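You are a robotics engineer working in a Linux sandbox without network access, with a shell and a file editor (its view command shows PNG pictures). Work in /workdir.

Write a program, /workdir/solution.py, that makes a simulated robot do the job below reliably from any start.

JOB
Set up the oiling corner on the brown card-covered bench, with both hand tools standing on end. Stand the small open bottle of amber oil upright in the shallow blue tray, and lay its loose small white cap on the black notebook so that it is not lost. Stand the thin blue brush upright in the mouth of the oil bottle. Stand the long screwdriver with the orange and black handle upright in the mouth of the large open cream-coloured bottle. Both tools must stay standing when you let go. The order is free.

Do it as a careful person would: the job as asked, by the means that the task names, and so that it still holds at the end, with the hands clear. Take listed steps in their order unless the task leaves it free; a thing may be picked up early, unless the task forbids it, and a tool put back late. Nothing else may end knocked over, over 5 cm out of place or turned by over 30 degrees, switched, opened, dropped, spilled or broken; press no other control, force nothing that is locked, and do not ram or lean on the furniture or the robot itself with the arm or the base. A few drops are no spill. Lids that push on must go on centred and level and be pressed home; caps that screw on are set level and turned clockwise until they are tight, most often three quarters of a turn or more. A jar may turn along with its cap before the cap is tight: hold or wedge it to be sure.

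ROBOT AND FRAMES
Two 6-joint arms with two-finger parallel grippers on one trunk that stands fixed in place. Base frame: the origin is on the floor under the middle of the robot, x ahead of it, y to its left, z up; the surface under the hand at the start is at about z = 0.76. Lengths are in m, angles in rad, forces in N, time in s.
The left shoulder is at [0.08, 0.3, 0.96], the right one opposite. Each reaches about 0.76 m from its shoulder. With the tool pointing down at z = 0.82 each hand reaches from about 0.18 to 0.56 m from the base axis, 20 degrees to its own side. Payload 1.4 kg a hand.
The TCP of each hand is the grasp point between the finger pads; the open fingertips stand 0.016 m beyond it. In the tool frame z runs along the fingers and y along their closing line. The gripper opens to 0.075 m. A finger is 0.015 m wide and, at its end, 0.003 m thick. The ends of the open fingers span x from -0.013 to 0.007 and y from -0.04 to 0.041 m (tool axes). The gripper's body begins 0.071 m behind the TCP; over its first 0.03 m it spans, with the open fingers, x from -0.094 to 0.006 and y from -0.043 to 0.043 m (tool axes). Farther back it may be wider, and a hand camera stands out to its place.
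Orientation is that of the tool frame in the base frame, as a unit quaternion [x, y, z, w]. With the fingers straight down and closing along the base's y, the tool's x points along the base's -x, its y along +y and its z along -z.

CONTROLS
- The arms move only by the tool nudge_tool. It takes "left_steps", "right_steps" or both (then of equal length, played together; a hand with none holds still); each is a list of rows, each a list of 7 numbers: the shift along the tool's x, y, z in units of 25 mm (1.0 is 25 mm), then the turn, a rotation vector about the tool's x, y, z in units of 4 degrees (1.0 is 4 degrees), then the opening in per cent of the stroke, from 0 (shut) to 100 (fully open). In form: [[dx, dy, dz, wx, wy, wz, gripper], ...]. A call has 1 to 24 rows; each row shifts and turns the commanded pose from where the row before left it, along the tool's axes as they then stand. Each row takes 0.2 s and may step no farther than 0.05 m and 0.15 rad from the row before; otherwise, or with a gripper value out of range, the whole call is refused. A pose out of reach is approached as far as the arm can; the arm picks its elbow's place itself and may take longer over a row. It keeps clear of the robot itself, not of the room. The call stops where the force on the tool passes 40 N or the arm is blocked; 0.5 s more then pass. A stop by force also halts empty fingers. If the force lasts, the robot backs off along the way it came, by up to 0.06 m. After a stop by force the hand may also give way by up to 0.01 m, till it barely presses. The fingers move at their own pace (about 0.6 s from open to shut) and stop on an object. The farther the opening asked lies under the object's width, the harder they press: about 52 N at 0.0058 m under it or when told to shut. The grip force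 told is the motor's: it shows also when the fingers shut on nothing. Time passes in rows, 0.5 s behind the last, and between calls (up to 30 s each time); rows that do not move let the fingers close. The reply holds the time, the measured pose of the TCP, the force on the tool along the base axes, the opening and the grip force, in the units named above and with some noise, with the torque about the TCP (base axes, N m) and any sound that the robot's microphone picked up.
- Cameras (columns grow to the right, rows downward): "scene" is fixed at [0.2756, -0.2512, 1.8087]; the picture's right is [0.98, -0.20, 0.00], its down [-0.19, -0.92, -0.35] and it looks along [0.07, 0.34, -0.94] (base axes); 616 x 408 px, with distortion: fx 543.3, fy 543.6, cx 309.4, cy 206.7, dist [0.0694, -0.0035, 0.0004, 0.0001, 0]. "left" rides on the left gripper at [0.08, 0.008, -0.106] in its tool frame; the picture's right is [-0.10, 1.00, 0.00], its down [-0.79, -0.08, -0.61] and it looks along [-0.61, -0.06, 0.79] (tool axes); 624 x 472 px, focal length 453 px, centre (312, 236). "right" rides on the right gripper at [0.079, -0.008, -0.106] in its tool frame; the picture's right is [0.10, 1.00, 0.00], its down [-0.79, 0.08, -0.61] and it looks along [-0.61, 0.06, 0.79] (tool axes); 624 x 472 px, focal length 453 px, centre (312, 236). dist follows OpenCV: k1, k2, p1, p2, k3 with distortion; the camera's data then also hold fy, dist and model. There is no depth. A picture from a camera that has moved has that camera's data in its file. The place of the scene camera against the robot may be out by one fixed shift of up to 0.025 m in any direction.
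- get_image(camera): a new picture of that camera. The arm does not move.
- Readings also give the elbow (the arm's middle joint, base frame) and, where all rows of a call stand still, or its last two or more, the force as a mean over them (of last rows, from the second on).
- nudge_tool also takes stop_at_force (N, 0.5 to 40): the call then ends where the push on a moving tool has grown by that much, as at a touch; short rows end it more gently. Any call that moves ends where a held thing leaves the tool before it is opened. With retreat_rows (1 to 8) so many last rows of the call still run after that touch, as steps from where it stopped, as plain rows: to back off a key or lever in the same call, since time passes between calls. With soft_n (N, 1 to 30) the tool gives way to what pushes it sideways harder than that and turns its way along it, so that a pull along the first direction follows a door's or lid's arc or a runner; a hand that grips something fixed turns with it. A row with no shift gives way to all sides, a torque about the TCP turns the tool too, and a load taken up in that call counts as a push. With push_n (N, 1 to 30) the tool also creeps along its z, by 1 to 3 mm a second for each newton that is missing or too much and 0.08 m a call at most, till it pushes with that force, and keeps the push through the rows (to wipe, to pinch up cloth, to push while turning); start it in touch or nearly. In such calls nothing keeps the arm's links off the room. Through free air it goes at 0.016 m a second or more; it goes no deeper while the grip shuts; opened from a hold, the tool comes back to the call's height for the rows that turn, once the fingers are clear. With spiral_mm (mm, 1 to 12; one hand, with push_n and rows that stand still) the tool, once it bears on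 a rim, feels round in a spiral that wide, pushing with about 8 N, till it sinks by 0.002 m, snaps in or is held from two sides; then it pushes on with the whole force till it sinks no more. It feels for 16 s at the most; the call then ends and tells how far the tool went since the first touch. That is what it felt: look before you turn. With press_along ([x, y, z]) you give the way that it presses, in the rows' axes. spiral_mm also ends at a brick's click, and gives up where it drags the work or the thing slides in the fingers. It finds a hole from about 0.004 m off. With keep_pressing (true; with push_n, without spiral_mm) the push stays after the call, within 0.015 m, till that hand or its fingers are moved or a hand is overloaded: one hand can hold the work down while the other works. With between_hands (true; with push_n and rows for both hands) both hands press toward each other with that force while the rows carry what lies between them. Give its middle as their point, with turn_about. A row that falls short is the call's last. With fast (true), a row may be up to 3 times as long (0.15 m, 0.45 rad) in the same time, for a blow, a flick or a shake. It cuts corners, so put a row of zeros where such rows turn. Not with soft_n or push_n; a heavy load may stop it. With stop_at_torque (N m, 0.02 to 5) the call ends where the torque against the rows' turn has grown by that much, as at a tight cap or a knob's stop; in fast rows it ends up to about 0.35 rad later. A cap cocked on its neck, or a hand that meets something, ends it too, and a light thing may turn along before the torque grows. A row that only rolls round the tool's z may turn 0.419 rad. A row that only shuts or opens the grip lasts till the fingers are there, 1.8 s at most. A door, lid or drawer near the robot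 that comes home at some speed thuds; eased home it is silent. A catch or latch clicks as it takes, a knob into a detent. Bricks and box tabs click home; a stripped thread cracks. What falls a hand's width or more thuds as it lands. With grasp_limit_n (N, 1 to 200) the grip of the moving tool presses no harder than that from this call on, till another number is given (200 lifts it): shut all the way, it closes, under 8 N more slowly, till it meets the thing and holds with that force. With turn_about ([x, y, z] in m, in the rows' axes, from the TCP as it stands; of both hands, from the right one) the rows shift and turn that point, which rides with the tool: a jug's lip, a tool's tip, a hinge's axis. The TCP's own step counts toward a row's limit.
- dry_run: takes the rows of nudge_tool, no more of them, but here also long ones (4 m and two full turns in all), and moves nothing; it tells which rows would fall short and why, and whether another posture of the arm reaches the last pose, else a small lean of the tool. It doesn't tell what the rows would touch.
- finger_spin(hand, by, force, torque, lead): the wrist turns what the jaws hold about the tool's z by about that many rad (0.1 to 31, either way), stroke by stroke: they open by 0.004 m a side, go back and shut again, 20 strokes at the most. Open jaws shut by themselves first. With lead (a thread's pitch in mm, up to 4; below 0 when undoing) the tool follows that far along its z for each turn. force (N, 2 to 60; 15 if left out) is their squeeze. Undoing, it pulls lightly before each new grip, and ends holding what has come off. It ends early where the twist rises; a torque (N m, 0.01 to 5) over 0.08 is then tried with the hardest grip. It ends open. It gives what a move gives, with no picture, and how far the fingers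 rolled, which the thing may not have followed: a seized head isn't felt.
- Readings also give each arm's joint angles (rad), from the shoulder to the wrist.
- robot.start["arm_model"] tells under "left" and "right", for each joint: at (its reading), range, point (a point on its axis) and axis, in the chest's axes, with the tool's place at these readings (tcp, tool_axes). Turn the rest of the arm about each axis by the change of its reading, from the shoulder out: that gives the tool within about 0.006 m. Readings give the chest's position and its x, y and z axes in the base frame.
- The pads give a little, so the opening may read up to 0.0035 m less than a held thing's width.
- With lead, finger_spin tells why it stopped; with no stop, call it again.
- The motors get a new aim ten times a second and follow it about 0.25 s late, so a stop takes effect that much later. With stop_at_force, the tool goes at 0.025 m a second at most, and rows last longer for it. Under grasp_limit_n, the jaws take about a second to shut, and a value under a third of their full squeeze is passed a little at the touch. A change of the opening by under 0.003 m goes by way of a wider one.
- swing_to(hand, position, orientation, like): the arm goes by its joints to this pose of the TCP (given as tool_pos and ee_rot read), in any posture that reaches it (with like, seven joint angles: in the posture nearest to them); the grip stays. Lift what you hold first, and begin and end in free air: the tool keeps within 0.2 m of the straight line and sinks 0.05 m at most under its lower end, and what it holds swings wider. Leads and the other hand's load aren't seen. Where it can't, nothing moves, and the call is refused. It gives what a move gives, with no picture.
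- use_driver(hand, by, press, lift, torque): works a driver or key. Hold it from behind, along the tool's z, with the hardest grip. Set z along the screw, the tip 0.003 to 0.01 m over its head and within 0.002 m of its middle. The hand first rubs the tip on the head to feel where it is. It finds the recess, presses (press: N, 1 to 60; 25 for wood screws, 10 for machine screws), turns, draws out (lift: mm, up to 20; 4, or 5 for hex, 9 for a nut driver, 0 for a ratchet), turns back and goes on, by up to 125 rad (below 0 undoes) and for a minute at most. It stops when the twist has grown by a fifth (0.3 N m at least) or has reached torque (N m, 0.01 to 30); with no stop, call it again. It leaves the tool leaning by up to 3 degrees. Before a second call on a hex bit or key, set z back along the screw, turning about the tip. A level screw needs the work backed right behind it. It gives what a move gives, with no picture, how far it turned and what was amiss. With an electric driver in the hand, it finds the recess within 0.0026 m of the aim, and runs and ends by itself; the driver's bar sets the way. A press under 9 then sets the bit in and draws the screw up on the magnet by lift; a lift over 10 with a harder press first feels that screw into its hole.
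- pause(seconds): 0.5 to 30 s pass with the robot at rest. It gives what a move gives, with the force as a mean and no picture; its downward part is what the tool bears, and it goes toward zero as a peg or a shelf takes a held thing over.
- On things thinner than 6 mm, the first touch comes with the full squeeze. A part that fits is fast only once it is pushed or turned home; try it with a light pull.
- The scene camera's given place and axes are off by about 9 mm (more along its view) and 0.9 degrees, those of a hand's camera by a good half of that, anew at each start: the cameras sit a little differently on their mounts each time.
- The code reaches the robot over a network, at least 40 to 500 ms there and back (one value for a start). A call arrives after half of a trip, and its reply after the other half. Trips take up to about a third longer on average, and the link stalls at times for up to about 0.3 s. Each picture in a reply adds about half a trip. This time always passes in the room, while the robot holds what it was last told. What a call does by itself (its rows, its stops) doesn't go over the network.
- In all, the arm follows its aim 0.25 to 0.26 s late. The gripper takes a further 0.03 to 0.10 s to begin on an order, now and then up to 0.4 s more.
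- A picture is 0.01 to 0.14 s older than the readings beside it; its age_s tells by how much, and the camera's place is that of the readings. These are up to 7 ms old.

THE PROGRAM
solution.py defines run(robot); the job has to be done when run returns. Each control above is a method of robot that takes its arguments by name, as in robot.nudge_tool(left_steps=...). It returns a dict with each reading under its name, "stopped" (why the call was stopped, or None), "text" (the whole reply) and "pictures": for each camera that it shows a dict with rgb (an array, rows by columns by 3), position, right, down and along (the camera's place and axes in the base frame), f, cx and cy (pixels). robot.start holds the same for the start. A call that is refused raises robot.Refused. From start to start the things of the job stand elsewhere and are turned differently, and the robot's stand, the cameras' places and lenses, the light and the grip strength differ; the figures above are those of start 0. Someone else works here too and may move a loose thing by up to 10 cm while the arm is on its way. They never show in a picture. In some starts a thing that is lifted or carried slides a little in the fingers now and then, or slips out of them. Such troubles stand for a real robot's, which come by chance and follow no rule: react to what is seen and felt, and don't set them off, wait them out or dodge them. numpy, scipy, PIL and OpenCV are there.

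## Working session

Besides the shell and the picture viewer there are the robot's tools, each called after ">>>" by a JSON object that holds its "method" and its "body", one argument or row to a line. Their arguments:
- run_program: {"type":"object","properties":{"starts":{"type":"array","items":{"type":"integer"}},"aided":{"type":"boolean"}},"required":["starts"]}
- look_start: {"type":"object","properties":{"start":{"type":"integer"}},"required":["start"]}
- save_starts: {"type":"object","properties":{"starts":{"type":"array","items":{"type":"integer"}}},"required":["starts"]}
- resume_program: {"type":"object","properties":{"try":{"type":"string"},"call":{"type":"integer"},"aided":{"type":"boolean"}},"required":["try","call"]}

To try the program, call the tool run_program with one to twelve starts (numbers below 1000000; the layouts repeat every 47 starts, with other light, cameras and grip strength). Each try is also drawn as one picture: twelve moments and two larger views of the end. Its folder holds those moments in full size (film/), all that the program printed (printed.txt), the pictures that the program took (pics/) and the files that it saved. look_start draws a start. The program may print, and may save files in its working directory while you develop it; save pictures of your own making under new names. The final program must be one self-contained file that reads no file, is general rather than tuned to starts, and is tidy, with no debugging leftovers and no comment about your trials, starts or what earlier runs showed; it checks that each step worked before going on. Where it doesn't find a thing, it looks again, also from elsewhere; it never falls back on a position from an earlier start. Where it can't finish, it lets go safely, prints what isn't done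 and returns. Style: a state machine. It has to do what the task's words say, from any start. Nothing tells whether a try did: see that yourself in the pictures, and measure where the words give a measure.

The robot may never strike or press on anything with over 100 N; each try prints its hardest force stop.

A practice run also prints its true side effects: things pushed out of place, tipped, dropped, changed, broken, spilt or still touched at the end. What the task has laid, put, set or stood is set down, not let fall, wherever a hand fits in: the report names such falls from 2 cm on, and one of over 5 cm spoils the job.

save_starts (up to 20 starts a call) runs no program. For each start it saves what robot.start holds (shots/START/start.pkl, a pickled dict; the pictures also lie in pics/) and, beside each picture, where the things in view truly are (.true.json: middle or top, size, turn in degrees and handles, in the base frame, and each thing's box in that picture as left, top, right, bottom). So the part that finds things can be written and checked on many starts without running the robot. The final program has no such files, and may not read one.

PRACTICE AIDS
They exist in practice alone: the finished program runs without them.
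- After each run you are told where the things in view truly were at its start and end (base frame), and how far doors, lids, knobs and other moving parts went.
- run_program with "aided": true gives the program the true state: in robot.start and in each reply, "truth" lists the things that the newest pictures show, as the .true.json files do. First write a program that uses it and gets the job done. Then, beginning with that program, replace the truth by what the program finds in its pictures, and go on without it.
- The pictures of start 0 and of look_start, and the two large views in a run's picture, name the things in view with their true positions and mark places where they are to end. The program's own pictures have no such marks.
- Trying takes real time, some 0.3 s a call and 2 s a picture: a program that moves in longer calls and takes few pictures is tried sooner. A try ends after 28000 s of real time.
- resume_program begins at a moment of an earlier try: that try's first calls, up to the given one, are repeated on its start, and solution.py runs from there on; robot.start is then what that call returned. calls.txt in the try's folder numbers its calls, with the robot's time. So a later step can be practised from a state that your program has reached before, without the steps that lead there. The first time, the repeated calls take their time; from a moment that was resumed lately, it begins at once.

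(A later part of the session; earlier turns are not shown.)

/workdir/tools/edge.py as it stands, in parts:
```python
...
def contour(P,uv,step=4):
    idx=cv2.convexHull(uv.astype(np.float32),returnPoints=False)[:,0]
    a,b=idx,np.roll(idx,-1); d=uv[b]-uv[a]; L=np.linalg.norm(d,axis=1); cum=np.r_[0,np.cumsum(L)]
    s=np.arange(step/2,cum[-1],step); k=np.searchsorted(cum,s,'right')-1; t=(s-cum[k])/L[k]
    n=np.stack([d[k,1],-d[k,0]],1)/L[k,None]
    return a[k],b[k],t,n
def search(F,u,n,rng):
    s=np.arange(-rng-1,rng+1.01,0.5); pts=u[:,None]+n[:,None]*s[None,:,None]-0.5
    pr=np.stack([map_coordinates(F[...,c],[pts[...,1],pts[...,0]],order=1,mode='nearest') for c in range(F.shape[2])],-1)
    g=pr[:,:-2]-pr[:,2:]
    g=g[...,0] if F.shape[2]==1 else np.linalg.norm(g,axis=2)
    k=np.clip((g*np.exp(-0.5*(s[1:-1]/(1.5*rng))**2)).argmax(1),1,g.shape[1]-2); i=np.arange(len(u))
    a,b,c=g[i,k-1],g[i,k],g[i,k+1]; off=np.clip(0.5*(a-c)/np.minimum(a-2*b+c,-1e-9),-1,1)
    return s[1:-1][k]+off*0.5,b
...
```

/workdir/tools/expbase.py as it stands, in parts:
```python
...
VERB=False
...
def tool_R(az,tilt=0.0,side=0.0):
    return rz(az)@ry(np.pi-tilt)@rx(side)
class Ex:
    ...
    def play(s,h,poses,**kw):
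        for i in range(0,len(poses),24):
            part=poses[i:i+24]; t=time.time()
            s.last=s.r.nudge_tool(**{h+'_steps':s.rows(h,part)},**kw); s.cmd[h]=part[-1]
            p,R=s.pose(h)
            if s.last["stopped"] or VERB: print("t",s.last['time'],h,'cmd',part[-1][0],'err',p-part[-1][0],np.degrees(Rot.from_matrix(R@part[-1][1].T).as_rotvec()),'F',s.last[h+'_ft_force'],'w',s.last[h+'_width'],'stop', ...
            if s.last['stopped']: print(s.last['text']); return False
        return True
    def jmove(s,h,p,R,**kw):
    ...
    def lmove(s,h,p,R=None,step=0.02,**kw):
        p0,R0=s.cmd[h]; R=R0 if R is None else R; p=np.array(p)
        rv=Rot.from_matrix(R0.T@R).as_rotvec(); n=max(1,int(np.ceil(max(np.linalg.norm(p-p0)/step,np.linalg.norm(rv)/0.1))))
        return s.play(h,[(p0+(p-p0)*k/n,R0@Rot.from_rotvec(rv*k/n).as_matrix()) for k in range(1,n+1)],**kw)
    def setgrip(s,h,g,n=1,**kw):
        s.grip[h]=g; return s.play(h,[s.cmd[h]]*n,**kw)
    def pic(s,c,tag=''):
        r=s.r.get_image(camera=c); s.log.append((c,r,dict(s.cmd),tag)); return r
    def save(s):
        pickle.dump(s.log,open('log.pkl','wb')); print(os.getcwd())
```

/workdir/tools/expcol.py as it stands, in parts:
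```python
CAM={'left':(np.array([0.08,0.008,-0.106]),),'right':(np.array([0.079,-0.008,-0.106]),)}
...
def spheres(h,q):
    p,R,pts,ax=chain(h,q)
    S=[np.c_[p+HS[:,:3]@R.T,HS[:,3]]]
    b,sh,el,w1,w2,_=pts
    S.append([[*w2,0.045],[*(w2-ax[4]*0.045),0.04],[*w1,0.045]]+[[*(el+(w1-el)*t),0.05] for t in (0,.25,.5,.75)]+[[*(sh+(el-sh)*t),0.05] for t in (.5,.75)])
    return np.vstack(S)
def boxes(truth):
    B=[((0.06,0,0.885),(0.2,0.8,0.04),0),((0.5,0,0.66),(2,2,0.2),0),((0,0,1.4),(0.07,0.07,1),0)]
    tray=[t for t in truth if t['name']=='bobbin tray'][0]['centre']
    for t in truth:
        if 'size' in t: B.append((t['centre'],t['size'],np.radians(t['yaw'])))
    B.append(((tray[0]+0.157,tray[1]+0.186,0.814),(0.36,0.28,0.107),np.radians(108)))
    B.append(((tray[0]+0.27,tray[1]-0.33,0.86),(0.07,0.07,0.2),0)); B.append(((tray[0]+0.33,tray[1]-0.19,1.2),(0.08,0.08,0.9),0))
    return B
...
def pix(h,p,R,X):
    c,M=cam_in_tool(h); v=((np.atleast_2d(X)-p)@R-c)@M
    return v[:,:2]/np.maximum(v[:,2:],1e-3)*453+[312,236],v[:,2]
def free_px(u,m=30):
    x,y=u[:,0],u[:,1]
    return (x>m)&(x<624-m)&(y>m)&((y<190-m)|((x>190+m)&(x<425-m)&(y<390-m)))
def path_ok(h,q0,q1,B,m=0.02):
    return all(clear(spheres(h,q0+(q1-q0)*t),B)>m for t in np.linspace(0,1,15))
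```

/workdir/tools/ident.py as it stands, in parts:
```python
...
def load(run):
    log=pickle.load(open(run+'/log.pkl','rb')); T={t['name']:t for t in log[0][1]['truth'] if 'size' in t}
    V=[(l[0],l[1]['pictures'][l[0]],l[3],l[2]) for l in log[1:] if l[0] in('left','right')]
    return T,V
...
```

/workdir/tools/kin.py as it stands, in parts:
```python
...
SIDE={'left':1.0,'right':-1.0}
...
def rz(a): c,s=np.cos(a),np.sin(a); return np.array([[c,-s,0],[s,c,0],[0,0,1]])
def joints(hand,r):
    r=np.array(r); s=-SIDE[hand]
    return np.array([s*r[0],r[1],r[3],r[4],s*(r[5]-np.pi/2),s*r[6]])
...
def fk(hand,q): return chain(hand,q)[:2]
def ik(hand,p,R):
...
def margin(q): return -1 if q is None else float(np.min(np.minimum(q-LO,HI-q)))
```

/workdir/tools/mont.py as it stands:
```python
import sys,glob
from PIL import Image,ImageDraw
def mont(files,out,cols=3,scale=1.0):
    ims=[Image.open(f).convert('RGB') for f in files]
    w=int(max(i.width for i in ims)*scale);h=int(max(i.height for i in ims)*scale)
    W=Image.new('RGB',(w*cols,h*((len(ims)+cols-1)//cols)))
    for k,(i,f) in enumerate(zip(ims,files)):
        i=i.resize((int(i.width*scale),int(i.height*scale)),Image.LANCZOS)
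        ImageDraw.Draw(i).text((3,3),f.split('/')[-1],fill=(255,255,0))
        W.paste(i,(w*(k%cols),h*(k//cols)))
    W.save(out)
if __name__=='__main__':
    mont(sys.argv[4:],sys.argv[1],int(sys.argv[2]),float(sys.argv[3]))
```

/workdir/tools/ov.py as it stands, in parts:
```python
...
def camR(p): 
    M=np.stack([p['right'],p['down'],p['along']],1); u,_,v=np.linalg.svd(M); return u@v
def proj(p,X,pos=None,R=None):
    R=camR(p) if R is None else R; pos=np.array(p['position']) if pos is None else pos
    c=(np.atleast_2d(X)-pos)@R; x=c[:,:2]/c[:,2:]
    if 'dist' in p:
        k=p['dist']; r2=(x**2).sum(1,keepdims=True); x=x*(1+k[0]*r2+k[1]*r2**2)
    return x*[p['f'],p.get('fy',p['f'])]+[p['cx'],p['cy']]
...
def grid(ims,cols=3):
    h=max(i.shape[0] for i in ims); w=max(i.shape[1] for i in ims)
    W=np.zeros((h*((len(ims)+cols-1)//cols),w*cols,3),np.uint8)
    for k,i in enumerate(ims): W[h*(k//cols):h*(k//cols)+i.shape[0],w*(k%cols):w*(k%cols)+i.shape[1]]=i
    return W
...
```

```bash
cd /workdir/tools
cat > fing.py <<'E'
from edge import *
mount={'right':(np.array([0.08,-0.0078,-0.1071]),np.array([[0.0984,0.9951,-0.0001],[-0.7873,0.0778,-0.6117],[-0.6087,0.0603,0.7911]]).T),'left':(np.array([0.0791,0.0076,-0.1062]),np.array([[-0.0968,0.9953,0.0007],[-0.7873,-0.0761,-0.6119],[-0.609,-0.0597,0.7909]]).T)}
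pics=[]; ms={'left':[],'right':[]}
for s in range(39):
    d=pickle.load(open(f'../shots/{s}/start.pkl','rb'))
    for h in('left','right'):
        p=d['pictures'][h]; pt,Rt=fk(h,joints(h,d['arm_model'][h]['at'])); c=Rt.T@(p['position']-pt); M=Rt.T@camR(p); pics.append((h,p,c,M,s)); ms[h].append(np.r_[c,M.T.ravel(),p['f'],p['cx'],p['cy']])
for h in ms: print(h,np.mean(ms[h],0),np.std(ms[h],0))
def finger(k,w,s):
    return np.array([[x,s*(w/2+y),z] for x,y,z in[(k[0],k[1],k[2]),(k[0],k[3],k[2]),(k[4],k[1],k[2]),(k[4],k[3],k[2]),(k[0],k[5],-0.012),(k[0],k[6],-0.012),(k[7],k[5],-0.012),(k[7],k[6],-0.012)]])
K=np.array([0.007,0,0.016,0.003,-0.003,0.0005,0.008,-0.03])
def pose(c,M,x): return c+x[:3],Rot.from_rotvec(x[3:]).as_matrix()@M
def meas(p,ps,rng,k):
    F=-np.log(cv2.GaussianBlur(p['rgb'].astype(np.float32),(0,0),0.7).max(2)+30)[...,None]; obs=[]
    for s in(-1,1):
        P=finger(k,0.075,s); a,b,t,n=contour(P,proj(p,P,*ps),1.5); X=P[a]*(1-t[:,None])+P[b]*t[:,None]; ok=X[:,2]>-0.006
        u=proj(p,X,*ps)[ok]; d,g=search(F,u,n[ok],rng); good=g>0.05
        obs.append((s,a[ok][good],b[ok][good],t[ok][good],(u+n[ok]*d[:,None])[good],n[ok][good]))
    return obs
def res(p,obs,ps,k): return np.concatenate([((proj(p,finger(k,0.075,s)[a]*(1-t[:,None])+finger(k,0.075,s)[b]*t[:,None],*ps)-u)*n).sum(1) for s,a,b,t,u,n in obs])
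def fit(p,c,M,k,x,sched):
    for rng in sched:
        obs=meas(p,pose(c,M,x),rng,k)
        x=least_squares(lambda x:np.r_[res(p,obs,pose(c,M,x),k),x[:3]/0.004,x[3:]/0.005],x,loss='soft_l1',f_scale=max(0.5,rng/8),x_scale=0.003).x
    return x,obs
R=[fit(p,c,M,K,np.zeros(6),(25,20,12,6,3)) for h,p,c,M,s in pics]; k=K.copy()
for it in range(6):
    good=[i for i,r in enumerate(R) if len(r[1][0][1])>30 and len(r[1][1][1])>30 and np.median(np.abs(res(pics[i][1],r[1],pose(*pics[i][2:4],r[0]),k)))<0.8]
    m=np.mean([R[i][0] for i in good],0)
    k=least_squares(lambda k:np.r_[np.concatenate([res(pics[i][1],R[i][1],pose(*pics[i][2:4],R[i][0]),k) for i in good]),(k-K)/np.array([1e-5,1e-4,1e-5,1e-4,1e-3,1e-3,1e-3,1e-3])],k,loss='soft_l1',f_scale=0.5,x_scale=0.001).x
    R=[fit(p,c,M,k,r[0],(3,2.5)) for (h,p,c,M,s),r in zip(pics,R)]
    print(len(good),k*1e3,m*1e3,np.std([R[i][0] for i in good],0)*1e3)
for i in(0,1): print(pics[i][0],R[i][0]*1e3,np.median(np.abs(res(pics[i][1],R[i][1],pose(*pics[i][2:4],R[i][0]),k))))
ims=[]
for i in(0,1,2,3,4,5):
    h,p,c,M,s=pics[i]; ps=pose(c,M,R[i][0]); im=cv2.resize(p['rgb'][:,:,::-1],None,fx=3,fy=3,interpolation=cv2.INTER_CUBIC)
    for sd in(-1,1):
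        uv=proj(p,finger(k,0.075,sd),*ps)*3; cv2.polylines(im,[cv2.convexHull(uv.astype(np.int32))],True,(0,255,0)); u=uv[0].astype(int); ims.append(im[u[1]-30:u[1]+270,u[0]-130:u[0]+130].copy())
cv2.imwrite('../viz/a.png',grid(ims,6))
E
python3 fing.py
```

```text
left [  0.0794   0.0078  -0.1063  -0.0974   0.9952  -0.0001  -0.7872  -0.0771  -0.6119  -0.609   -0.0595   0.791  452.9    312.     236.    ] [0.0008 0.0006 0.0003 0.0008 0.0001 0.001  0.0005 0.0009 0.0006 0.0006 0.001  0.0005 0.     0.     0.    ]
right [  0.0796  -0.008   -0.1067   0.0976   0.9952  -0.0002  -0.7872   0.0771  -0.6119  -0.609    0.0598   0.7909 452.9    312.     236.    ] [0.0007 0.0005 0.0004 0.0009 0.0001 0.001  0.0005 0.0009 0.0006 0.0006 0.001  0.0005 0.     0.     0.    ]
73 [  7.1416   0.0513  15.9995   2.8778  -3.9328   0.59     7.8581 -29.3827] [ 2.1827  0.3594 -0.6762  0.657  -4.2272  4.2951] [ 5.612   5.8371  8.0011 35.5076 34.2017 22.9726]
70 [  7.1685   0.0609  16.0016   2.8411  -4.0727   0.6327   7.8454 -29.4476] [ 1.3429 -0.5781 -0.6051 -2.0111  4.2383 -1.7716] [ 5.1286  5.6656  6.4482 30.546  21.2404 18.3446]
71 [  7.1664   0.0623  16.0019   2.8357  -4.0984   0.6595   7.8532 -29.5441] [ 1.3277 -0.9734 -0.9397 -4.7749  3.865  -1.3978] [ 5.0587  6.6219  6.9902 38.1195 19.9065 18.3904]
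73 [  7.1609   0.0638  16.0026   2.8398  -4.1072   0.6696   7.8551 -29.5886] [ 1.6612 -1.0259 -0.8574 -6.1114 -1.3617 -0.5345] [ 5.2092  6.7644  7.419  40.2579 32.3848 19.4166]
73 [  7.1601   0.0646  16.0028   2.8386  -4.1157   0.6825   7.8528 -29.631 ] [ 1.5052 -1.2351 -0.966  -7.1885 -0.1363 -1.2422] [ 4.9517  6.9258  7.2883 41.1019 25.4881 20.7082]
73 [  7.1633   0.0644  16.0019   2.8339  -4.1216   0.7164   7.8472 -29.7698] [ 1.4166 -1.4381 -1.0041 -8.2369  0.4853 -2.0793] [ 4.9093  6.951   7.2589 40.8571 23.9376 20.9769]
left [ 6.6143 -3.3256  5.6069  3.0817 -1.4055  1.0898] 0.16175307627971086
right [ 0.3369  1.5928 -3.1568  3.0299 -3.9957 -3.8779] 0.19442918078662375
```

View /workdir/viz/a.png

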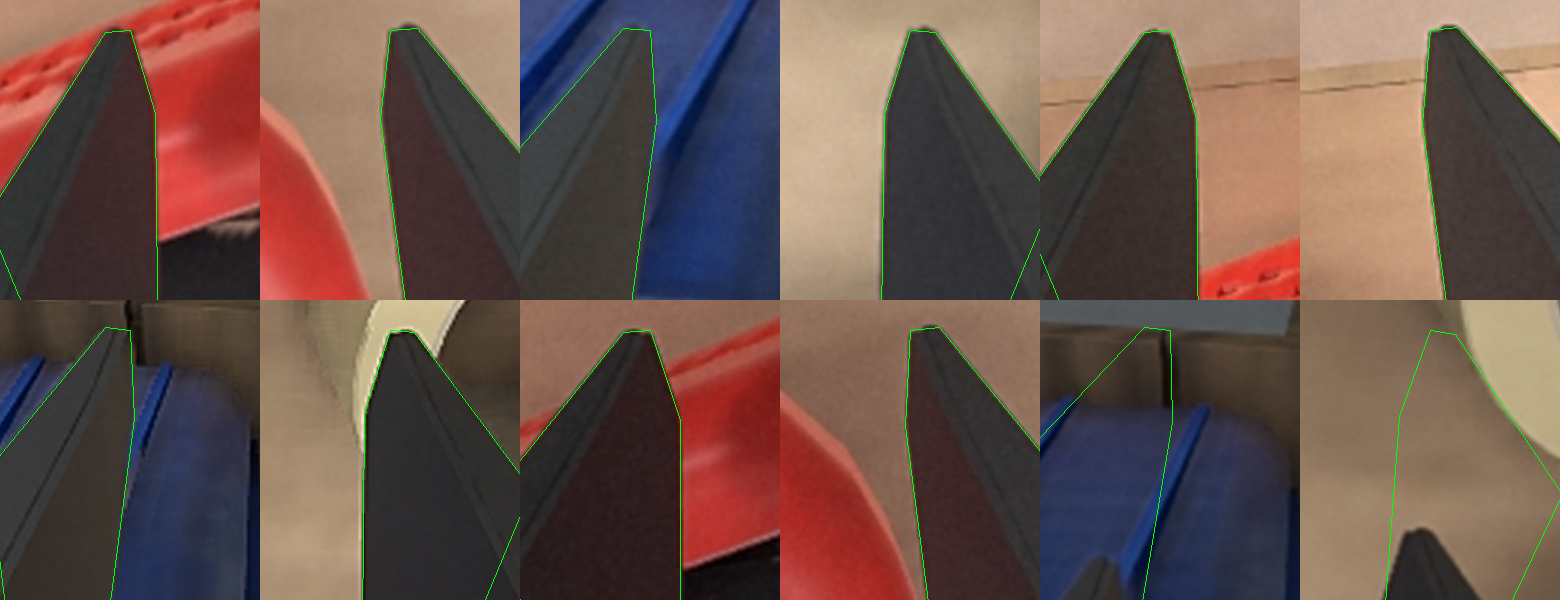

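```bash
cd /workdir/tools
cat > m4.py <<'E'
from edge import *
for h in SIDE:
    o=[]
    for s in range(39):
        d=pickle.load(open(f'../shots/{s}/start.pkl','rb')); p=d['pictures'][h]; Rt=Rot.from_quat(d[h+'_ee_rot']).as_matrix()
        o.append(np.r_[Rt.T@(p['position']-d[h+'_tool_pos']),(Rt.T@camR(p)).T.ravel()])
    print(h,np.mean(o,0).round(5).tolist(),np.std(o,0)[:4])
P=pickle.load(open('../runs/005_start0/poses.pkl','rb'))
for h,fx in(('left',[6.6143,-3.3256,5.6069,3.0817,-1.4055,1.0898]),('right',[0.3369,1.5928,-3.1568,3.0299,-3.9957,-3.8779])):
    s=SIDE[h]; mc=np.array([0.0796,0.008*s,-0.1065]); mR=np.array([[-0.0975*s,0.9952,0],[-0.7872,-0.0771*s,-0.6119],[-0.609,-0.0596*s,0.791]]).T; mR=Rot.from_matrix(mR).as_matrix()
    d=pickle.load(open(f'../shots/0/start.pkl','rb')); p=d['pictures'][h]; pt,Rt=fk(h,joints(h,d['arm_model'][h]['at'])); fx=np.array(fx)/1e3
    c1=Rt.T@(p['position']-pt)+fx[:3]; M1=Rot.from_rotvec(fx[3:]).as_matrix()@Rt.T@camR(p); tips=np.array([[.007,.038,.016],[.007,-.038,.016]]); tc=(tips-c1)@M1
    D=[d for d in P if d[0]==h]
    def res(x):
        o=[]; M=Rot.from_rotvec(x[9:12]).as_matrix()@mR
        for d in D:
            q=ik(h,d[4]-d[5]@mR.T@mc,d[5]@mR.T); p,R=fk(h,q+x[:6]); p=p+x[12:15]; pc,Rc=p+R@(mc+x[6:9]),R@M
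            pt,Rt=d[3]; X=np.array([0.39,0.03,0.77]); o.append(np.r_[(Rc@Rt.T@(X-pt)+pc-X)*1000,2.5*np.degrees(Rot.from_matrix(Rc@Rt.T).as_rotvec())])
        return np.r_[np.ravel(o),(((tips-mc-x[6:9])@M-tc)/[1e-4,1e-4,3e-4]).ravel(),x/np.r_[[.05]*6,[.004]*3,[.006]*3,[.002]*3]]
    r=least_squares(res,np.zeros(15),loss='soft_l1'); print(h,r.x.round(5).tolist(),r.fun[:6*len(D)].reshape(-1,6).std(0))
E
python3 m4.py
```

```text
left [0.07934, 0.00782, -0.1065, -0.09745, 0.99524, -0.00024, -0.78736, -0.07724, -0.61164, -0.60874, -0.05942, 0.79114] [0.0009 0.0006 0.0004 0.0011]
right [0.07955, -0.00799, -0.10677, 0.0976, 0.99522, -0.00022, -0.78727, 0.07708, -0.61177, -0.60883, 0.05988, 0.79104] [0.0007 0.0006 0.0004 0.0012]
left [-0.006, 0.00102, 0.01864, -0.0068, -0.03837, 0.00132, 0.00676, -0.00342, 0.00679, 0.00845, -0.01101, 0.00401, 0.00189, -0.0014, 0.00228] [1.3891 1.2362 1.122  1.3424 1.3402 1.0442]
right [-0.00948, 0.00845, 0.03619, 0.01911, 0.04479, 0.03334, 0.00181, 0.00153, -0.00273, 0.00458, -0.01051, -0.00423, 0.01, 0.00807, 0.00765] [1.4205 1.2303 1.0369 0.9862 0.916  0.7579]
```

```bash
cd /workdir; cat > tools/e4.py <<'E'
CAL={'left':np.array([-0.006,0.00102,0.01864,-0.0068,-0.03837,0.00132,0.00676,-0.00342,0.00679,0.00845,-0.01101,0.00401,0.00189,-0.0014,0.00228]),'right':np.array([-0.00948,0.00845,0.03619,0.01911,0.04479,0.03334,0.00181,0.00153,-0.00273,0.00458,-0.01051,-0.00423,0.01,0.00807,0.00765])}
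def tocmd(h,p,R):
    q=ik(h,np.array(p)-CAL[h][12:],R); assert q is not None,p
    return fk(h,q-CAL[h][:6])
def true(e,h):
    p,R=fk(h,ik(h,*e.pose(h))+CAL[h][:6]); return p+CAL[h][12:],R
def J(e,h,p,R,**k): return e.jmove(h,*tocmd(h,p,R),**k)
def L(e,h,p,R,**k): return e.lmove(h,*tocmd(h,p,R),**k)
def rep(e,h,tag,names=()):
    p,R=true(e,h); print(tag,'p',p,'w',e.last[h+'_width'],'gf',e.last[h+'_gripper_force'],'F',e.last[h+'_ft_force'],'stop',e.last['stopped'])
    if names:
        for t in e.pic('scene',dict(e.last))['truth']:
            if t['name'] in names: print('    ',{k:v for k,v in t.items() if k in('name','centre','tilt','yaw','foot_top_z')})
def frame(d,e,case,al):
    z=np.cos(al)*d+np.sin(al)*e; x=case*(np.sin(al)*d-np.cos(al)*e); return np.stack([x,np.cross(z,x),z],1)
def touch(e,h,p,R,f):
    ok=L(e,h,p,R,step=0.002,stop_at_force=f)
    if not ok: e.cmd[h]=e.pose(h)
def observe(e,X,B,rng,n=2):
    S=spheres('right',ik('right',*e.cmd['right'])); got=0
    for it in range(100000):
        if got>=n: break
        p=rng.uniform([0.25,-0.2,0.85],[0.62,0.35,1.15]); R=tool_R(rng.uniform(-2.2,0.5),np.radians(rng.uniform(0,70)),np.radians(rng.uniform(-15,15)))
        u,z=pix('left',p,R,X)
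        if not(free_px(u,40).all() and z.max()<0.33 and z.min()>0.15): continue
        q=ik('left',p,R); q0=ik('left',*e.cmd['left'])
        if margin(q)<0.1 or not path_ok('left',q0,q,B,0.025): continue
        if min((np.linalg.norm(A[:,None,:3]-S[None,:,:3],axis=2)-A[:,None,3]-S[None,:,3]).min() for A in[spheres('left',q0+(q-q0)*t) for t in np.linspace(0,1,8)])<0.03: continue
        c=p+R@CAM['left'][0]; ts=np.linspace(0,0.85,20)[:,None]
        if min((np.linalg.norm((c+(x-c)*ts)[:,None]-S[None,:,:3],axis=2)-S[None,:,3]).min() for x in X[:2])<0: continue
        e.jmove('left',p,R); e.pic('left',dict(e.last)); got+=1
def run(robot):
    global VERB
    e=Ex(robot); d=np.radians; T={t['name']:t for t in robot.start['truth'] if 'size' in t}; up=np.array([0,0,1.]); B=boxes(robot.start['truth']); rng=np.random.default_rng(0)
    try:
        e.lmove('right',[0.36,-0.3,1.0]); e.lmove('left',[0.3,0.3,1.0])
        h='left'; c=np.array(T['lid']['centre']); R=tool_R(d(-60)); J(e,h,c+up*.08,R); e.pic(h,dict(e.last)); e.setgrip(h,65); L(e,h,c+up*.02,R); rep(e,h,'above cap')
        touch(e,h,c-up*.004,R,5); rep(e,h,'touch'); p=true(e,h)[0]; L(e,h,np.r_[c[:2],p[2]+.002],R); rep(e,h,'backed')
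        e.setgrip(h,0,grasp_limit_n=15); rep(e,h,'shut'); L(e,h,c+up*.08,R); e.pic(h,dict(e.last)); rep(e,h,'lift',['lid'])
        b=np.array(T['tally book']['centre'])+[0.02,0,0]; J(e,h,b+up*.08,R); L(e,h,b+up*.035,R); touch(e,h,b+up*.01,R,5); rep(e,h,'set'); e.setgrip(h,65); L(e,h,b+up*.12,R); e.setgrip(h,100); J(e,h,[0.3,0.35,1.0],tool_R(0)); rep(e,h,'done',['lid'])
        h='right'; o=np.r_[T['small oil bottle']['centre'][:2],0.850]; R=tool_R(d(-10),d(22)); G=-R[:,2]*0.006
        J(e,h,o+up*.1-R[:,2]*.03,R); e.pic(h,dict(e.last)); e.setgrip(h,65); L(e,h,o+G-R[:,2]*.04,R); e.pic(h,dict(e.last)); L(e,h,o+G,R,step=.008); rep(e,h,'at neck')
        e.setgrip(h,0,grasp_limit_n=25); rep(e,h,'shut'); L(e,h,o+G+up*.05,R,step=.008); e.pic(h,dict(e.last)); rep(e,h,'lift',['small oil bottle'])
        L(e,h,o+G+up*.1+[-0.01,0.03,0],R,step=.01); t=np.r_[T['bobbin tray']['centre'][:2],0.853]; R2=tool_R(d(10),d(22))
        L(e,h,[0.53,-0.03,0.95],R2,step=.012); L(e,h,t+up*.09,R2,step=.012); L(e,h,t+G+up*.012,R2,step=.012); e.pic(h,dict(e.last)); rep(e,h,'above tray',['small oil bottle'])
        touch(e,h,t+G-up*.012,R2,5); rep(e,h,'set',['small oil bottle']); e.setgrip(h,65); L(e,h,t+up*.09,R2); e.pic(h,dict(e.last)); J(e,h,[0.3,-0.15,1.0],tool_R(d(50))); rep(e,h,'done',['small oil bottle'])
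        oil=[x for x in e.pic('scene',dict(e.last))['truth'] if x['name']=='small oil bottle'][0]; B.append((oil['centre'],oil['size'],0))
        for n,gx,Lg,M,ztop,zend,al,psi,op,gz in(('small lint brush',-.045,.1,oil['centre'],oil['foot_top_z'][1],0.872,70,-25,40,0.012),('cross screwdriver',-.055,.157,T['large glue bottle']['centre'],.932,0.975,75,-40,75,0.006)):
            t=T[n]; dv=rz(d(t['yaw']))[:,0]; G=np.array(t['centre'])+dv*gx; R=frame(dv,-up,-1,d(al)); g=np.array([0,0,gz]); P=G-R@g
            e.setgrip(h,100); J(e,h,P+up*.1,R); e.pic(h,dict(e.last)); e.setgrip(h,op); L(e,h,P+up*.04,R); e.pic(h,dict(e.last))
            if gz>0.01:
                L(e,h,P+up*.01,R); touch(e,h,P-up*.01,R,5); rep(e,h,'touch'); P[2]=true(e,h)[0][2]+0.001
            L(e,h,P,R,step=.008); rep(e,h,'at '+n); e.setgrip(h,0,grasp_limit_n=200); rep(e,h,'shut'); L(e,h,P+up*.12,R); e.pic(h,dict(e.last)); rep(e,h,'lift',[n])
            Ri=frame(-up,rz(d(psi))[:,0],-1,d(al)); H=np.r_[M[:2],ztop+Lg+0.02]-Ri@g
            J(e,h,[0.3,-0.05,1.05],tool_R(d(60),d(20))); J(e,h,[0.36,0.02,1.13],Ri); L(e,h,H+up*.02,Ri); L(e,h,H,Ri); e.pic(h,dict(e.last)); rep(e,h,'hover',[n])
            X=np.array([np.r_[M[:2],ztop],np.r_[M[:2],ztop+.03],np.r_[M[:2],ztop+Lg]]); observe(e,X,B,rng)
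            tt=[x for x in e.pic('left',dict(e.last))['truth'] if x['name']==n]; print(tt)
            E=np.r_[M[:2],zend]-Ri@g
            L(e,h,H-up*.04,Ri,step=.008); e.pic('left',dict(e.last)); L(e,h,E+up*.02,Ri,step=.008); rep(e,h,'in',[n]); e.pic('left',dict(e.last)); touch(e,h,E-up*(0.0 if gz>.01 else 0.025),Ri,5); rep(e,h,'seat',[n]); e.pic('left',dict(e.last))
            p=true(e,h)[0]; e.setgrip(h,op+10); e.pic('left',dict(e.last)); L(e,h,p-Ri[:,2]*.06,Ri,step=.01); e.pic('left',dict(e.last)); J(e,'left',[0.3,0.35,1.05],tool_R(0,.3)); L(e,h,p-Ri[:,2]*.06+up*.1,Ri); J(e,h,[0.3,-0.1,1.08],tool_R(d(30),d(30))); rep(e,h,'done',[n,'small oil bottle','large glue bottle'])
    finally: e.save()
E
sed -i "s/if s.last\['stopped'\]: print(s.last\['text'\]); return False/if s.last['stopped']: print([l for l in s.last['text'].split('\\\\n') if not l.startswith(('left','right','chest','time'))]); return False/" tools/expbase.py
cat tools/kin.py tools/expbase.py tools/expcol.py tools/e4.py > solution.py; python3 -m py_compile solution.py
```

```text
(no output)
```

>>> {"method": "run_program", "body": {
  "starts": [0],
  "aided": true
}}

```text
start 0: the program crashed; ended at 128 s after 95 calls; force stops 0; side effects: screwdriver is still touched; picture: runs/007_start0/film.png
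truly, at the start (base frame, m): small oil bottle middle [0.551, -0.172, 0.809], turned -110.0 degrees; bobbin tray middle [0.42, 0.01, 0.769], turned 90.0 degrees; small lint brush middle [0.319, -0.022, 0.767], turned 71.0 degrees; cross screwdriver middle [0.25, -0.02, 0.777], turned 90.0 degrees; large glue bottle middle [0.458, -0.124, 0.846], turned 98.0 degrees; lid middle [0.32, 0.06, 0.768], turned 90.0 degrees; tally book middle [0.267, 0.268, 0.768], turned -172.0 degrees; masking tape roll middle [0.382, -0.2, 0.782], turned 90.0 degrees; shoe upper middle [0.528, 0.211, 0.829], its own corners [[0.536, 0.293, 0.813], [0.472, 0.272, 0.814], [0.517, 0.112, 0.813], [0.594, 0.137, 0.811]], 100% lying open; shoe upper middle [0.527, 0.211, 0.826], its own corners [[0.536, 0.293, 0.811], [0.472, 0.272, 0.81], [0.517, 0.112, 0.81], [0.593, 0.137, 0.809]], 100% lying open; shoe upper middle [0.527, 0.211, 0.824], its own corners [[0.536, 0.293, 0.807], [0.472, 0.272, 0.808], [0.517, 0.112, 0.807], [0.593, 0.137, 0.807]], 100% lying open; shoe upper middle [0.527, 0.211, 0.821], its own corners [[0.536, 0.293, 0.805], [0.472, 0.272, 0.805], [0.517, 0.112, 0.804], [0.593, 0.137, 0.804]], 100% lying open; shoe upper middle [0.528, 0.211, 0.818], its own corners [[0.536, 0.293, 0.802], [0.472, 0.272, 0.802], [0.518, 0.112, 0.802], [0.593, 0.137, 0.802]], 100% lying open; shoe upper middle [0.528, 0.211, 0.816], its own corners [[0.536, 0.293, 0.8], [0.473, 0.272, 0.8], [0.518, 0.112, 0.8], [0.593, 0.137, 0.8]], 100% lying open; red basket middle [0.577, 0.196, 0.814], turned 108.0 degrees; black insole board pack middle [0.577, 0.196, 0.782], turned 108.0 degrees
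truly, at the end (base frame, m): small oil bottle middle [0.418, 0.011, 0.814], turned -92.0 degrees; bobbin tray middle [0.42, 0.01, 0.769], turned 90.0 degrees; small lint brush middle [0.417, 0.009, 0.825], turned 150.0 degrees; cross screwdriver middle [0.318, -0.005, 1.047], turned 63.0 degrees; large glue bottle middle [0.458, -0.124, 0.846], turned 98.0 degrees; lid middle [0.32, 0.06, 0.768], turned 90.0 degrees; tally book middle [0.267, 0.268, 0.768], turned -172.0 degrees; masking tape roll middle [0.382, -0.2, 0.782], turned 90.0 degrees; shoe upper middle [0.526, 0.212, 0.829], its own corners [[0.536, 0.294, 0.813], [0.471, 0.275, 0.814], [0.514, 0.114, 0.813], [0.591, 0.138, 0.811]], 100% lying open; shoe upper middle [0.525, 0.212, 0.826], its own corners [[0.535, 0.294, 0.811], [0.471, 0.274, 0.81], [0.514, 0.114, 0.81], [0.59, 0.138, 0.809]], 100% lying open; shoe upper middle [0.525, 0.212, 0.824], its own corners [[0.535, 0.294, 0.808], [0.471, 0.275, 0.808], [0.514, 0.114, 0.807], [0.59, 0.138, 0.807]], 100% lying open; shoe upper middle [0.525, 0.212, 0.821], its own corners [[0.535, 0.294, 0.805], [0.471, 0.275, 0.805], [0.514, 0.114, 0.804], [0.59, 0.138, 0.804]], 100% lying open; shoe upper middle [0.526, 0.212, 0.818], its own corners [[0.535, 0.294, 0.802], [0.471, 0.275, 0.802], [0.514, 0.114, 0.802], [0.59, 0.138, 0.802]], 100% lying open; shoe upper middle [0.526, 0.212, 0.816], its own corners [[0.535, 0.294, 0.8], [0.472, 0.275, 0.8], [0.514, 0.113, 0.8], [0.59, 0.138, 0.8]], 100% lying open; red basket middle [0.575, 0.197, 0.814], turned 107.0 degrees; shoe upper middle [0.642, -0.039, 0.802], its own corners [[0.719, -0.064, 0.776], [0.711, 0.004, 0.777], [0.546, -0.008, 0.789], [0.556, -0.089, 0.786]], 98% lying open
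 err [-0.0032 -0.0011  0.0244] [-0.1886 -0.4072  0.4018] F [1.2, 5.3, -3.2] w 0.0076 stop stopped in row 2 (right hand): the force on the tool changed by as much as was asked; the commanded pose now lies on the row's line, as far along as the tool got pics [] 1.7
["stopped in row 2 (right hand): the force on the tool changed by as much as was asked; the commanded pose now lies on the row's line, as far along as the tool got"]
seat p [0.4049 0.0152 0.9003] w 0.0076 gf 51.7 F [1.2, 5.3, -3.2] stop stopped in row 2 (right hand): the force on the tool changed by as much as was asked; the commanded pose now lies on the row's line, as far along as the tool got
     {'name': 'small lint brush', 'centre': [0.417, 0.011, 0.852], 'yaw': 152.0, 'tilt': 88, 'foot_top_z': [0.796, 0.907]}
done p [ 0.3035 -0.1009  1.0816] w 0.0375 gf 0.0 F [0.9, 1.1, 1.9] stop None
     {'name': 'small oil bottle', 'centre': [0.418, 0.011, 0.814], 'yaw': -92.0, 'tilt': 0, 'foot_top_z': [0.765, 0.863]}
     {'name': 'small lint brush', 'centre': [0.417, 0.009, 0.825], 'yaw': 150.0, 'tilt': 86, 'foot_top_z': [0.769, 0.88]}
     {'name': 'large glue bottle', 'centre': [0.458, -0.124, 0.846], 'yaw': 98.0, 'tilt': 0, 'foot_top_z': [0.76, 0.932]}
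at cross screwdriver p [ 0.2517 -0.0756  0.7882] w 0.0559 gf 0.1 F [0.7, 0.3, 2.0] stop None
shut p [ 0.2506 -0.0763  0.787 ] w 0.0322 gf 52.0 F [-3.1, -2.1, 2.4] stop None
lift p [ 0.249  -0.0796  0.901 ] w 0.0322 gf 51.9 F [0.2, 1.2, -2.5] stop None
     {'name': 'cross screwdriver', 'centre': [0.246, -0.027, 0.891], 'yaw': 93.0, 'tilt': 7, 'foot_top_z': [0.873, 0.909]}
/workdir/runs/007_start0
Traceback (most recent call last):
  File "solution.py", line 168, in run
    J(e,h,[0.3,-0.05,1.05],tool_R(d(60),d(20))); J(e,h,[0.36,0.02,1.13],Ri); L(e,h,H+up*.02,Ri); L(e,h,H,Ri); e.pic(h,dict(e.last)); rep(e,h,'hover',[n])
                                                 ~^^^^^^^^^^^^^^^^^^^^^^^^^
  File "solution.py", line 120, in J
    def J(e,h,p,R,**k): return e.jmove(h,*tocmd(h,p,R),**k)
                                          ~~~~~^^^^^^^
  File "solution.py", line 116, in tocmd
    q=ik(h,np.array(p)-CAL[h][12:],R); assert q is not None,p
                                              ^^^^^^^^^^^^^
AssertionError: [0.36, 0.02, 1.13]
```

```bash
cd /workdir; cut -c1-230 runs/007_start0/printed.txt | head -48; ls runs/007_start0/pics/*.png | xargs -n1 basename | tr '\n' ' '
```

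```text
above cap p [0.3205 0.0567 0.7918] w 0.049 gf 0.1 F [1.4, -0.8, 0.9] stop None
t 11.1 left cmd [0.3192 0.0542 0.765 ] err [-0.0002 -0.0016  0.0253] [-0.1854 -0.3627  0.2128] F [1.7, -1.6, -1.2] w 0.049 stop stopped in row 2 (left hand): the force on the tool changed by as much as was asked; the commanded pos
["stopped in row 2 (left hand): the force on the tool changed by as much as was asked; the commanded pose now lies on the row's line, as far along as the tool got"]
touch p [0.32   0.0582 0.7891] w 0.049 gf 0.1 F [1.7, -1.6, -1.2] stop stopped in row 2 (left hand): the force on the tool changed by as much as was asked; the commanded pose now lies on the row's line, as far along as the tool go
backed p [0.3177 0.0622 0.7898] w 0.049 gf 0.1 F [-2.1, 1.0, -0.4] stop None
shut p [0.319  0.0613 0.7918] w 0.0 gf 19.7 F [-0.6, 0.3, -0.3] stop None
lift p [0.319  0.0627 0.843 ] w 0.0 gf 19.4 F [4.0, -4.4, -2.3] stop None
     {'name': 'lid', 'centre': [0.32, 0.06, 0.768], 'yaw': 90.0, 'tilt': 0, 'foot_top_z': [0.761, 0.775]}
t 24.1 left cmd [0.29   0.2628 0.7775] err [0.0022 0.0015 0.0119] [ 0.4255  0.2874 -0.2556] F [-2.3, -0.2, 0.6] w 0.0 stop stopped in row 12 (left hand): the force on the tool changed by as much as was asked; the commanded pose no
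["stopped in row 12 (left hand): the force on the tool changed by as much as was asked; the commanded pose now lies on the row's line, as far along as the tool got"]
set p [0.2894 0.2694 0.7898] w 0.0 gf 19.8 F [-2.3, -0.2, 0.6] stop stopped in row 12 (left hand): the force on the tool changed by as much as was asked; the commanded pose now lies on the row's line, as far along as the tool got
done p [0.299  0.3502 0.9974] w 0.0745 gf 0.1 F [-3.7, -0.8, -2.6] stop None
     {'name': 'lid', 'centre': [0.32, 0.06, 0.768], 'yaw': 90.0, 'tilt': 0, 'foot_top_z': [0.761, 0.775]}
     {'name': 'lid', 'centre': [0.662, -0.273, 0.945], 'yaw': 90.0, 'tilt': 0, 'foot_top_z': [0.937, 0.953]}
at neck p [ 0.5457 -0.1691  0.8517] w 0.049 gf 0.1 F [-4.3, -0.9, 0.2] stop None
shut p [ 0.5491 -0.1694  0.8537] w 0.0265 gf 24.9 F [-2.8, -0.7, 2.8] stop None
lift p [ 0.5429 -0.1703  0.8829] w 0.0212 gf 26.2 F [-4.2, -0.5, -4.8] stop None
     {'name': 'small oil bottle', 'centre': [0.544, -0.168, 0.831], 'yaw': -112.0, 'tilt': 2, 'foot_top_z': [0.781, 0.881]}
above tray p [0.4174 0.0116 0.8678] w 0.0209 gf 25.8 F [0.6, -0.2, 0.8] stop None
     {'name': 'small oil bottle', 'centre': [0.418, 0.011, 0.816], 'yaw': -92.0, 'tilt': 1, 'foot_top_z': [0.767, 0.866]}
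t 55.0 right cmd [0.4128 0.0215 0.8537] err [-0.0008  0.0002  0.0196] [0.0861 0.7891 0.2758] F [-1.5, -0.9, 0.2] w 0.0209 stop stopped in row 5 (right hand): the force on the tool changed by as much as was asked; the commanded pos
["stopped in row 5 (right hand): the force on the tool changed by as much as was asked; the commanded pose now lies on the row's line, as far along as the tool got"]
set p [0.4176 0.0112 0.8661] w 0.0209 gf 26.2 F [-1.5, -0.9, 0.2] stop stopped in row 5 (right hand): the force on the tool changed by as much as was asked; the commanded pose now lies on the row's line, as far along as the tool g
     {'name': 'small oil bottle', 'centre': [0.418, 0.011, 0.814], 'yaw': -92.0, 'tilt': 1, 'foot_top_z': [0.765, 0.864]}
done p [ 0.2993 -0.1452  0.9988] w 0.049 gf 0.1 F [3.7, 5.1, 2.6] stop None
     {'name': 'small oil bottle', 'centre': [0.418, 0.011, 0.814], 'yaw': -92.0, 'tilt': 0, 'foot_top_z': [0.765, 0.863]}
t 72.8 right cmd [ 0.3031 -0.0544  0.772 ] err [0.0008 0.0036 0.0107] [-0.1075 -0.3369 -0.541 ] F [1.5, 1.2, 0.2] w 0.0299 stop stopped in row 11 (right hand): the force on the tool changed by as much as was asked; the commanded p
["stopped in row 11 (right hand): the force on the tool changed by as much as was asked; the commanded pose now lies on the row's line, as far along as the tool got"]
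touch p [ 0.3043 -0.0647  0.7786] w 0.0299 gf 0.1 F [1.5, 1.2, 0.2] stop stopped in row 11 (right hand): the force on the tool changed by as much as was asked; the commanded pose now lies on the row's line, as far along as the too
at small lint brush p [ 0.3039 -0.0662  0.7786] w 0.0299 gf 0.0 F [2.5, 4.0, 0.4] stop None
shut p [ 0.3041 -0.0671  0.7786] w 0.0076 gf 51.8 F [2.0, 1.8, -1.4] stop None
lift p [ 0.2993 -0.0715  0.8938] w 0.0076 gf 52.4 F [-0.5, -0.7, -3.6] stop None
     {'name': 'small lint brush', 'centre': [0.314, -0.03, 0.883], 'yaw': 71.0, 'tilt': 2, 'foot_top_z': [0.877, 0.888]}
unreachable [0.3468 0.0167 1.1252] [ 1.244   0.6292  0.991   1.7256  1.1634 -1.3186]
hover p [0.4053 0.0155 0.9897] w 0.0076 gf 52.1 F [-0.4, -4.5, 1.3] stop None
     {'name': 'small lint brush', 'centre': [0.415, 0.011, 0.942], 'yaw': 137.0, 'tilt': 87, 'foot_top_z': [0.887, 0.998]}
[{'name': 'small lint brush', 'centre': [0.415, 0.011, 0.942], 'size': [0.111, 0.009, 0.009], 'yaw': 138.0, 'tilt': 87, 'foot_top_z': [0.886, 0.998]}]
in p [0.4061 0.0152 0.9024] w 0.0076 gf 51.6 F [-1.2, -0.7, 1.1] stop None
     {'name': 'small lint brush', 'centre': [0.417, 0.013, 0.854], 'yaw': 129.0, 'tilt': 88, 'foot_top_z': [0.799, 0.91]}
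t 97.6 right cmd [0.3998 0.0236 0.8718] err [-0.0032 -0.0011  0.0244] [-0.1886 -0.4072  0.4018] F [1.2, 5.3, -3.2] w 0.0076 stop stopped in row 2 (right hand): the force on the tool changed by as much as was asked; the commanded p
["stopped in row 2 (right hand): the force on the tool changed by as much as was asked; the commanded pose now lies on the row's line, as far along as the tool got"]
seat p [0.4049 0.0152 0.9003] w 0.0076 gf 51.7 F [1.2, 5.3, -3.2] stop stopped in row 2 (right hand): the force on the tool changed by as much as was asked; the commanded pose now lies on the row's line, as far along as the tool g
     {'name': 'small lint brush', 'centre': [0.417, 0.011, 0.852], 'yaw': 152.0, 'tilt': 88, 'foot_top_z': [0.796, 0.907]}
done p [ 0.3035 -0.1009  1.0816] w 0.0375 gf 0.0 F [0.9, 1.1, 1.9] stop None
     {'name': 'small oil bottle', 'centre': [0.418, 0.011, 0.814], 'yaw': -92.0, 'tilt': 0, 'foot_top_z': [0.765, 0.863]}
     {'name': 'small lint brush', 'centre': [0.417, 0.009, 0.825], 'yaw': 150.0, 'tilt': 86, 'foot_top_z': [0.769, 0.88]}
     {'name': 'large glue bottle', 'centre': [0.458, -0.124, 0.846], 'yaw': 98.0, 'tilt': 0, 'foot_top_z': [0.76, 0.932]}
at cross screwdriver p [ 0.2517 -0.0756  0.7882] w 0.0559 gf 0.1 F [0.7, 0.3, 2.0] stop None
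000_left.png 000_right.png 000_scene.png 005_left.png 014_left.png 015_scene.png 025_scene.png 027_right.png 031_right.png 036_right.png 037_scene.png 043_right.png 044_scene.png 046_scene.png 049_right.png 052_scene.png 053_scene.png 056_right.png 060_right.png 067_right.png 068_scene.png 073_right.png 074_scene.png 076_left.png 079_left.png 080_left.png 082_left.png 084_scene.png 085_left.png 087_scene.png 088_left.png 090_left.png 092_left.png 098_scene.png 101_right.png 105_right.png 109_right.png 110_scene.png 
```

```bash
cd /workdir
cd runs/007_start0/pics; python3 ../../../tools/mont.py ../../../viz/a.png 3 0.85 027_right.png 036_right.png 043_right.png 060_right.png 073_right.png 076_left.png 079_left.png 085_left.png 092_left.png
```

```text
(no output)
```

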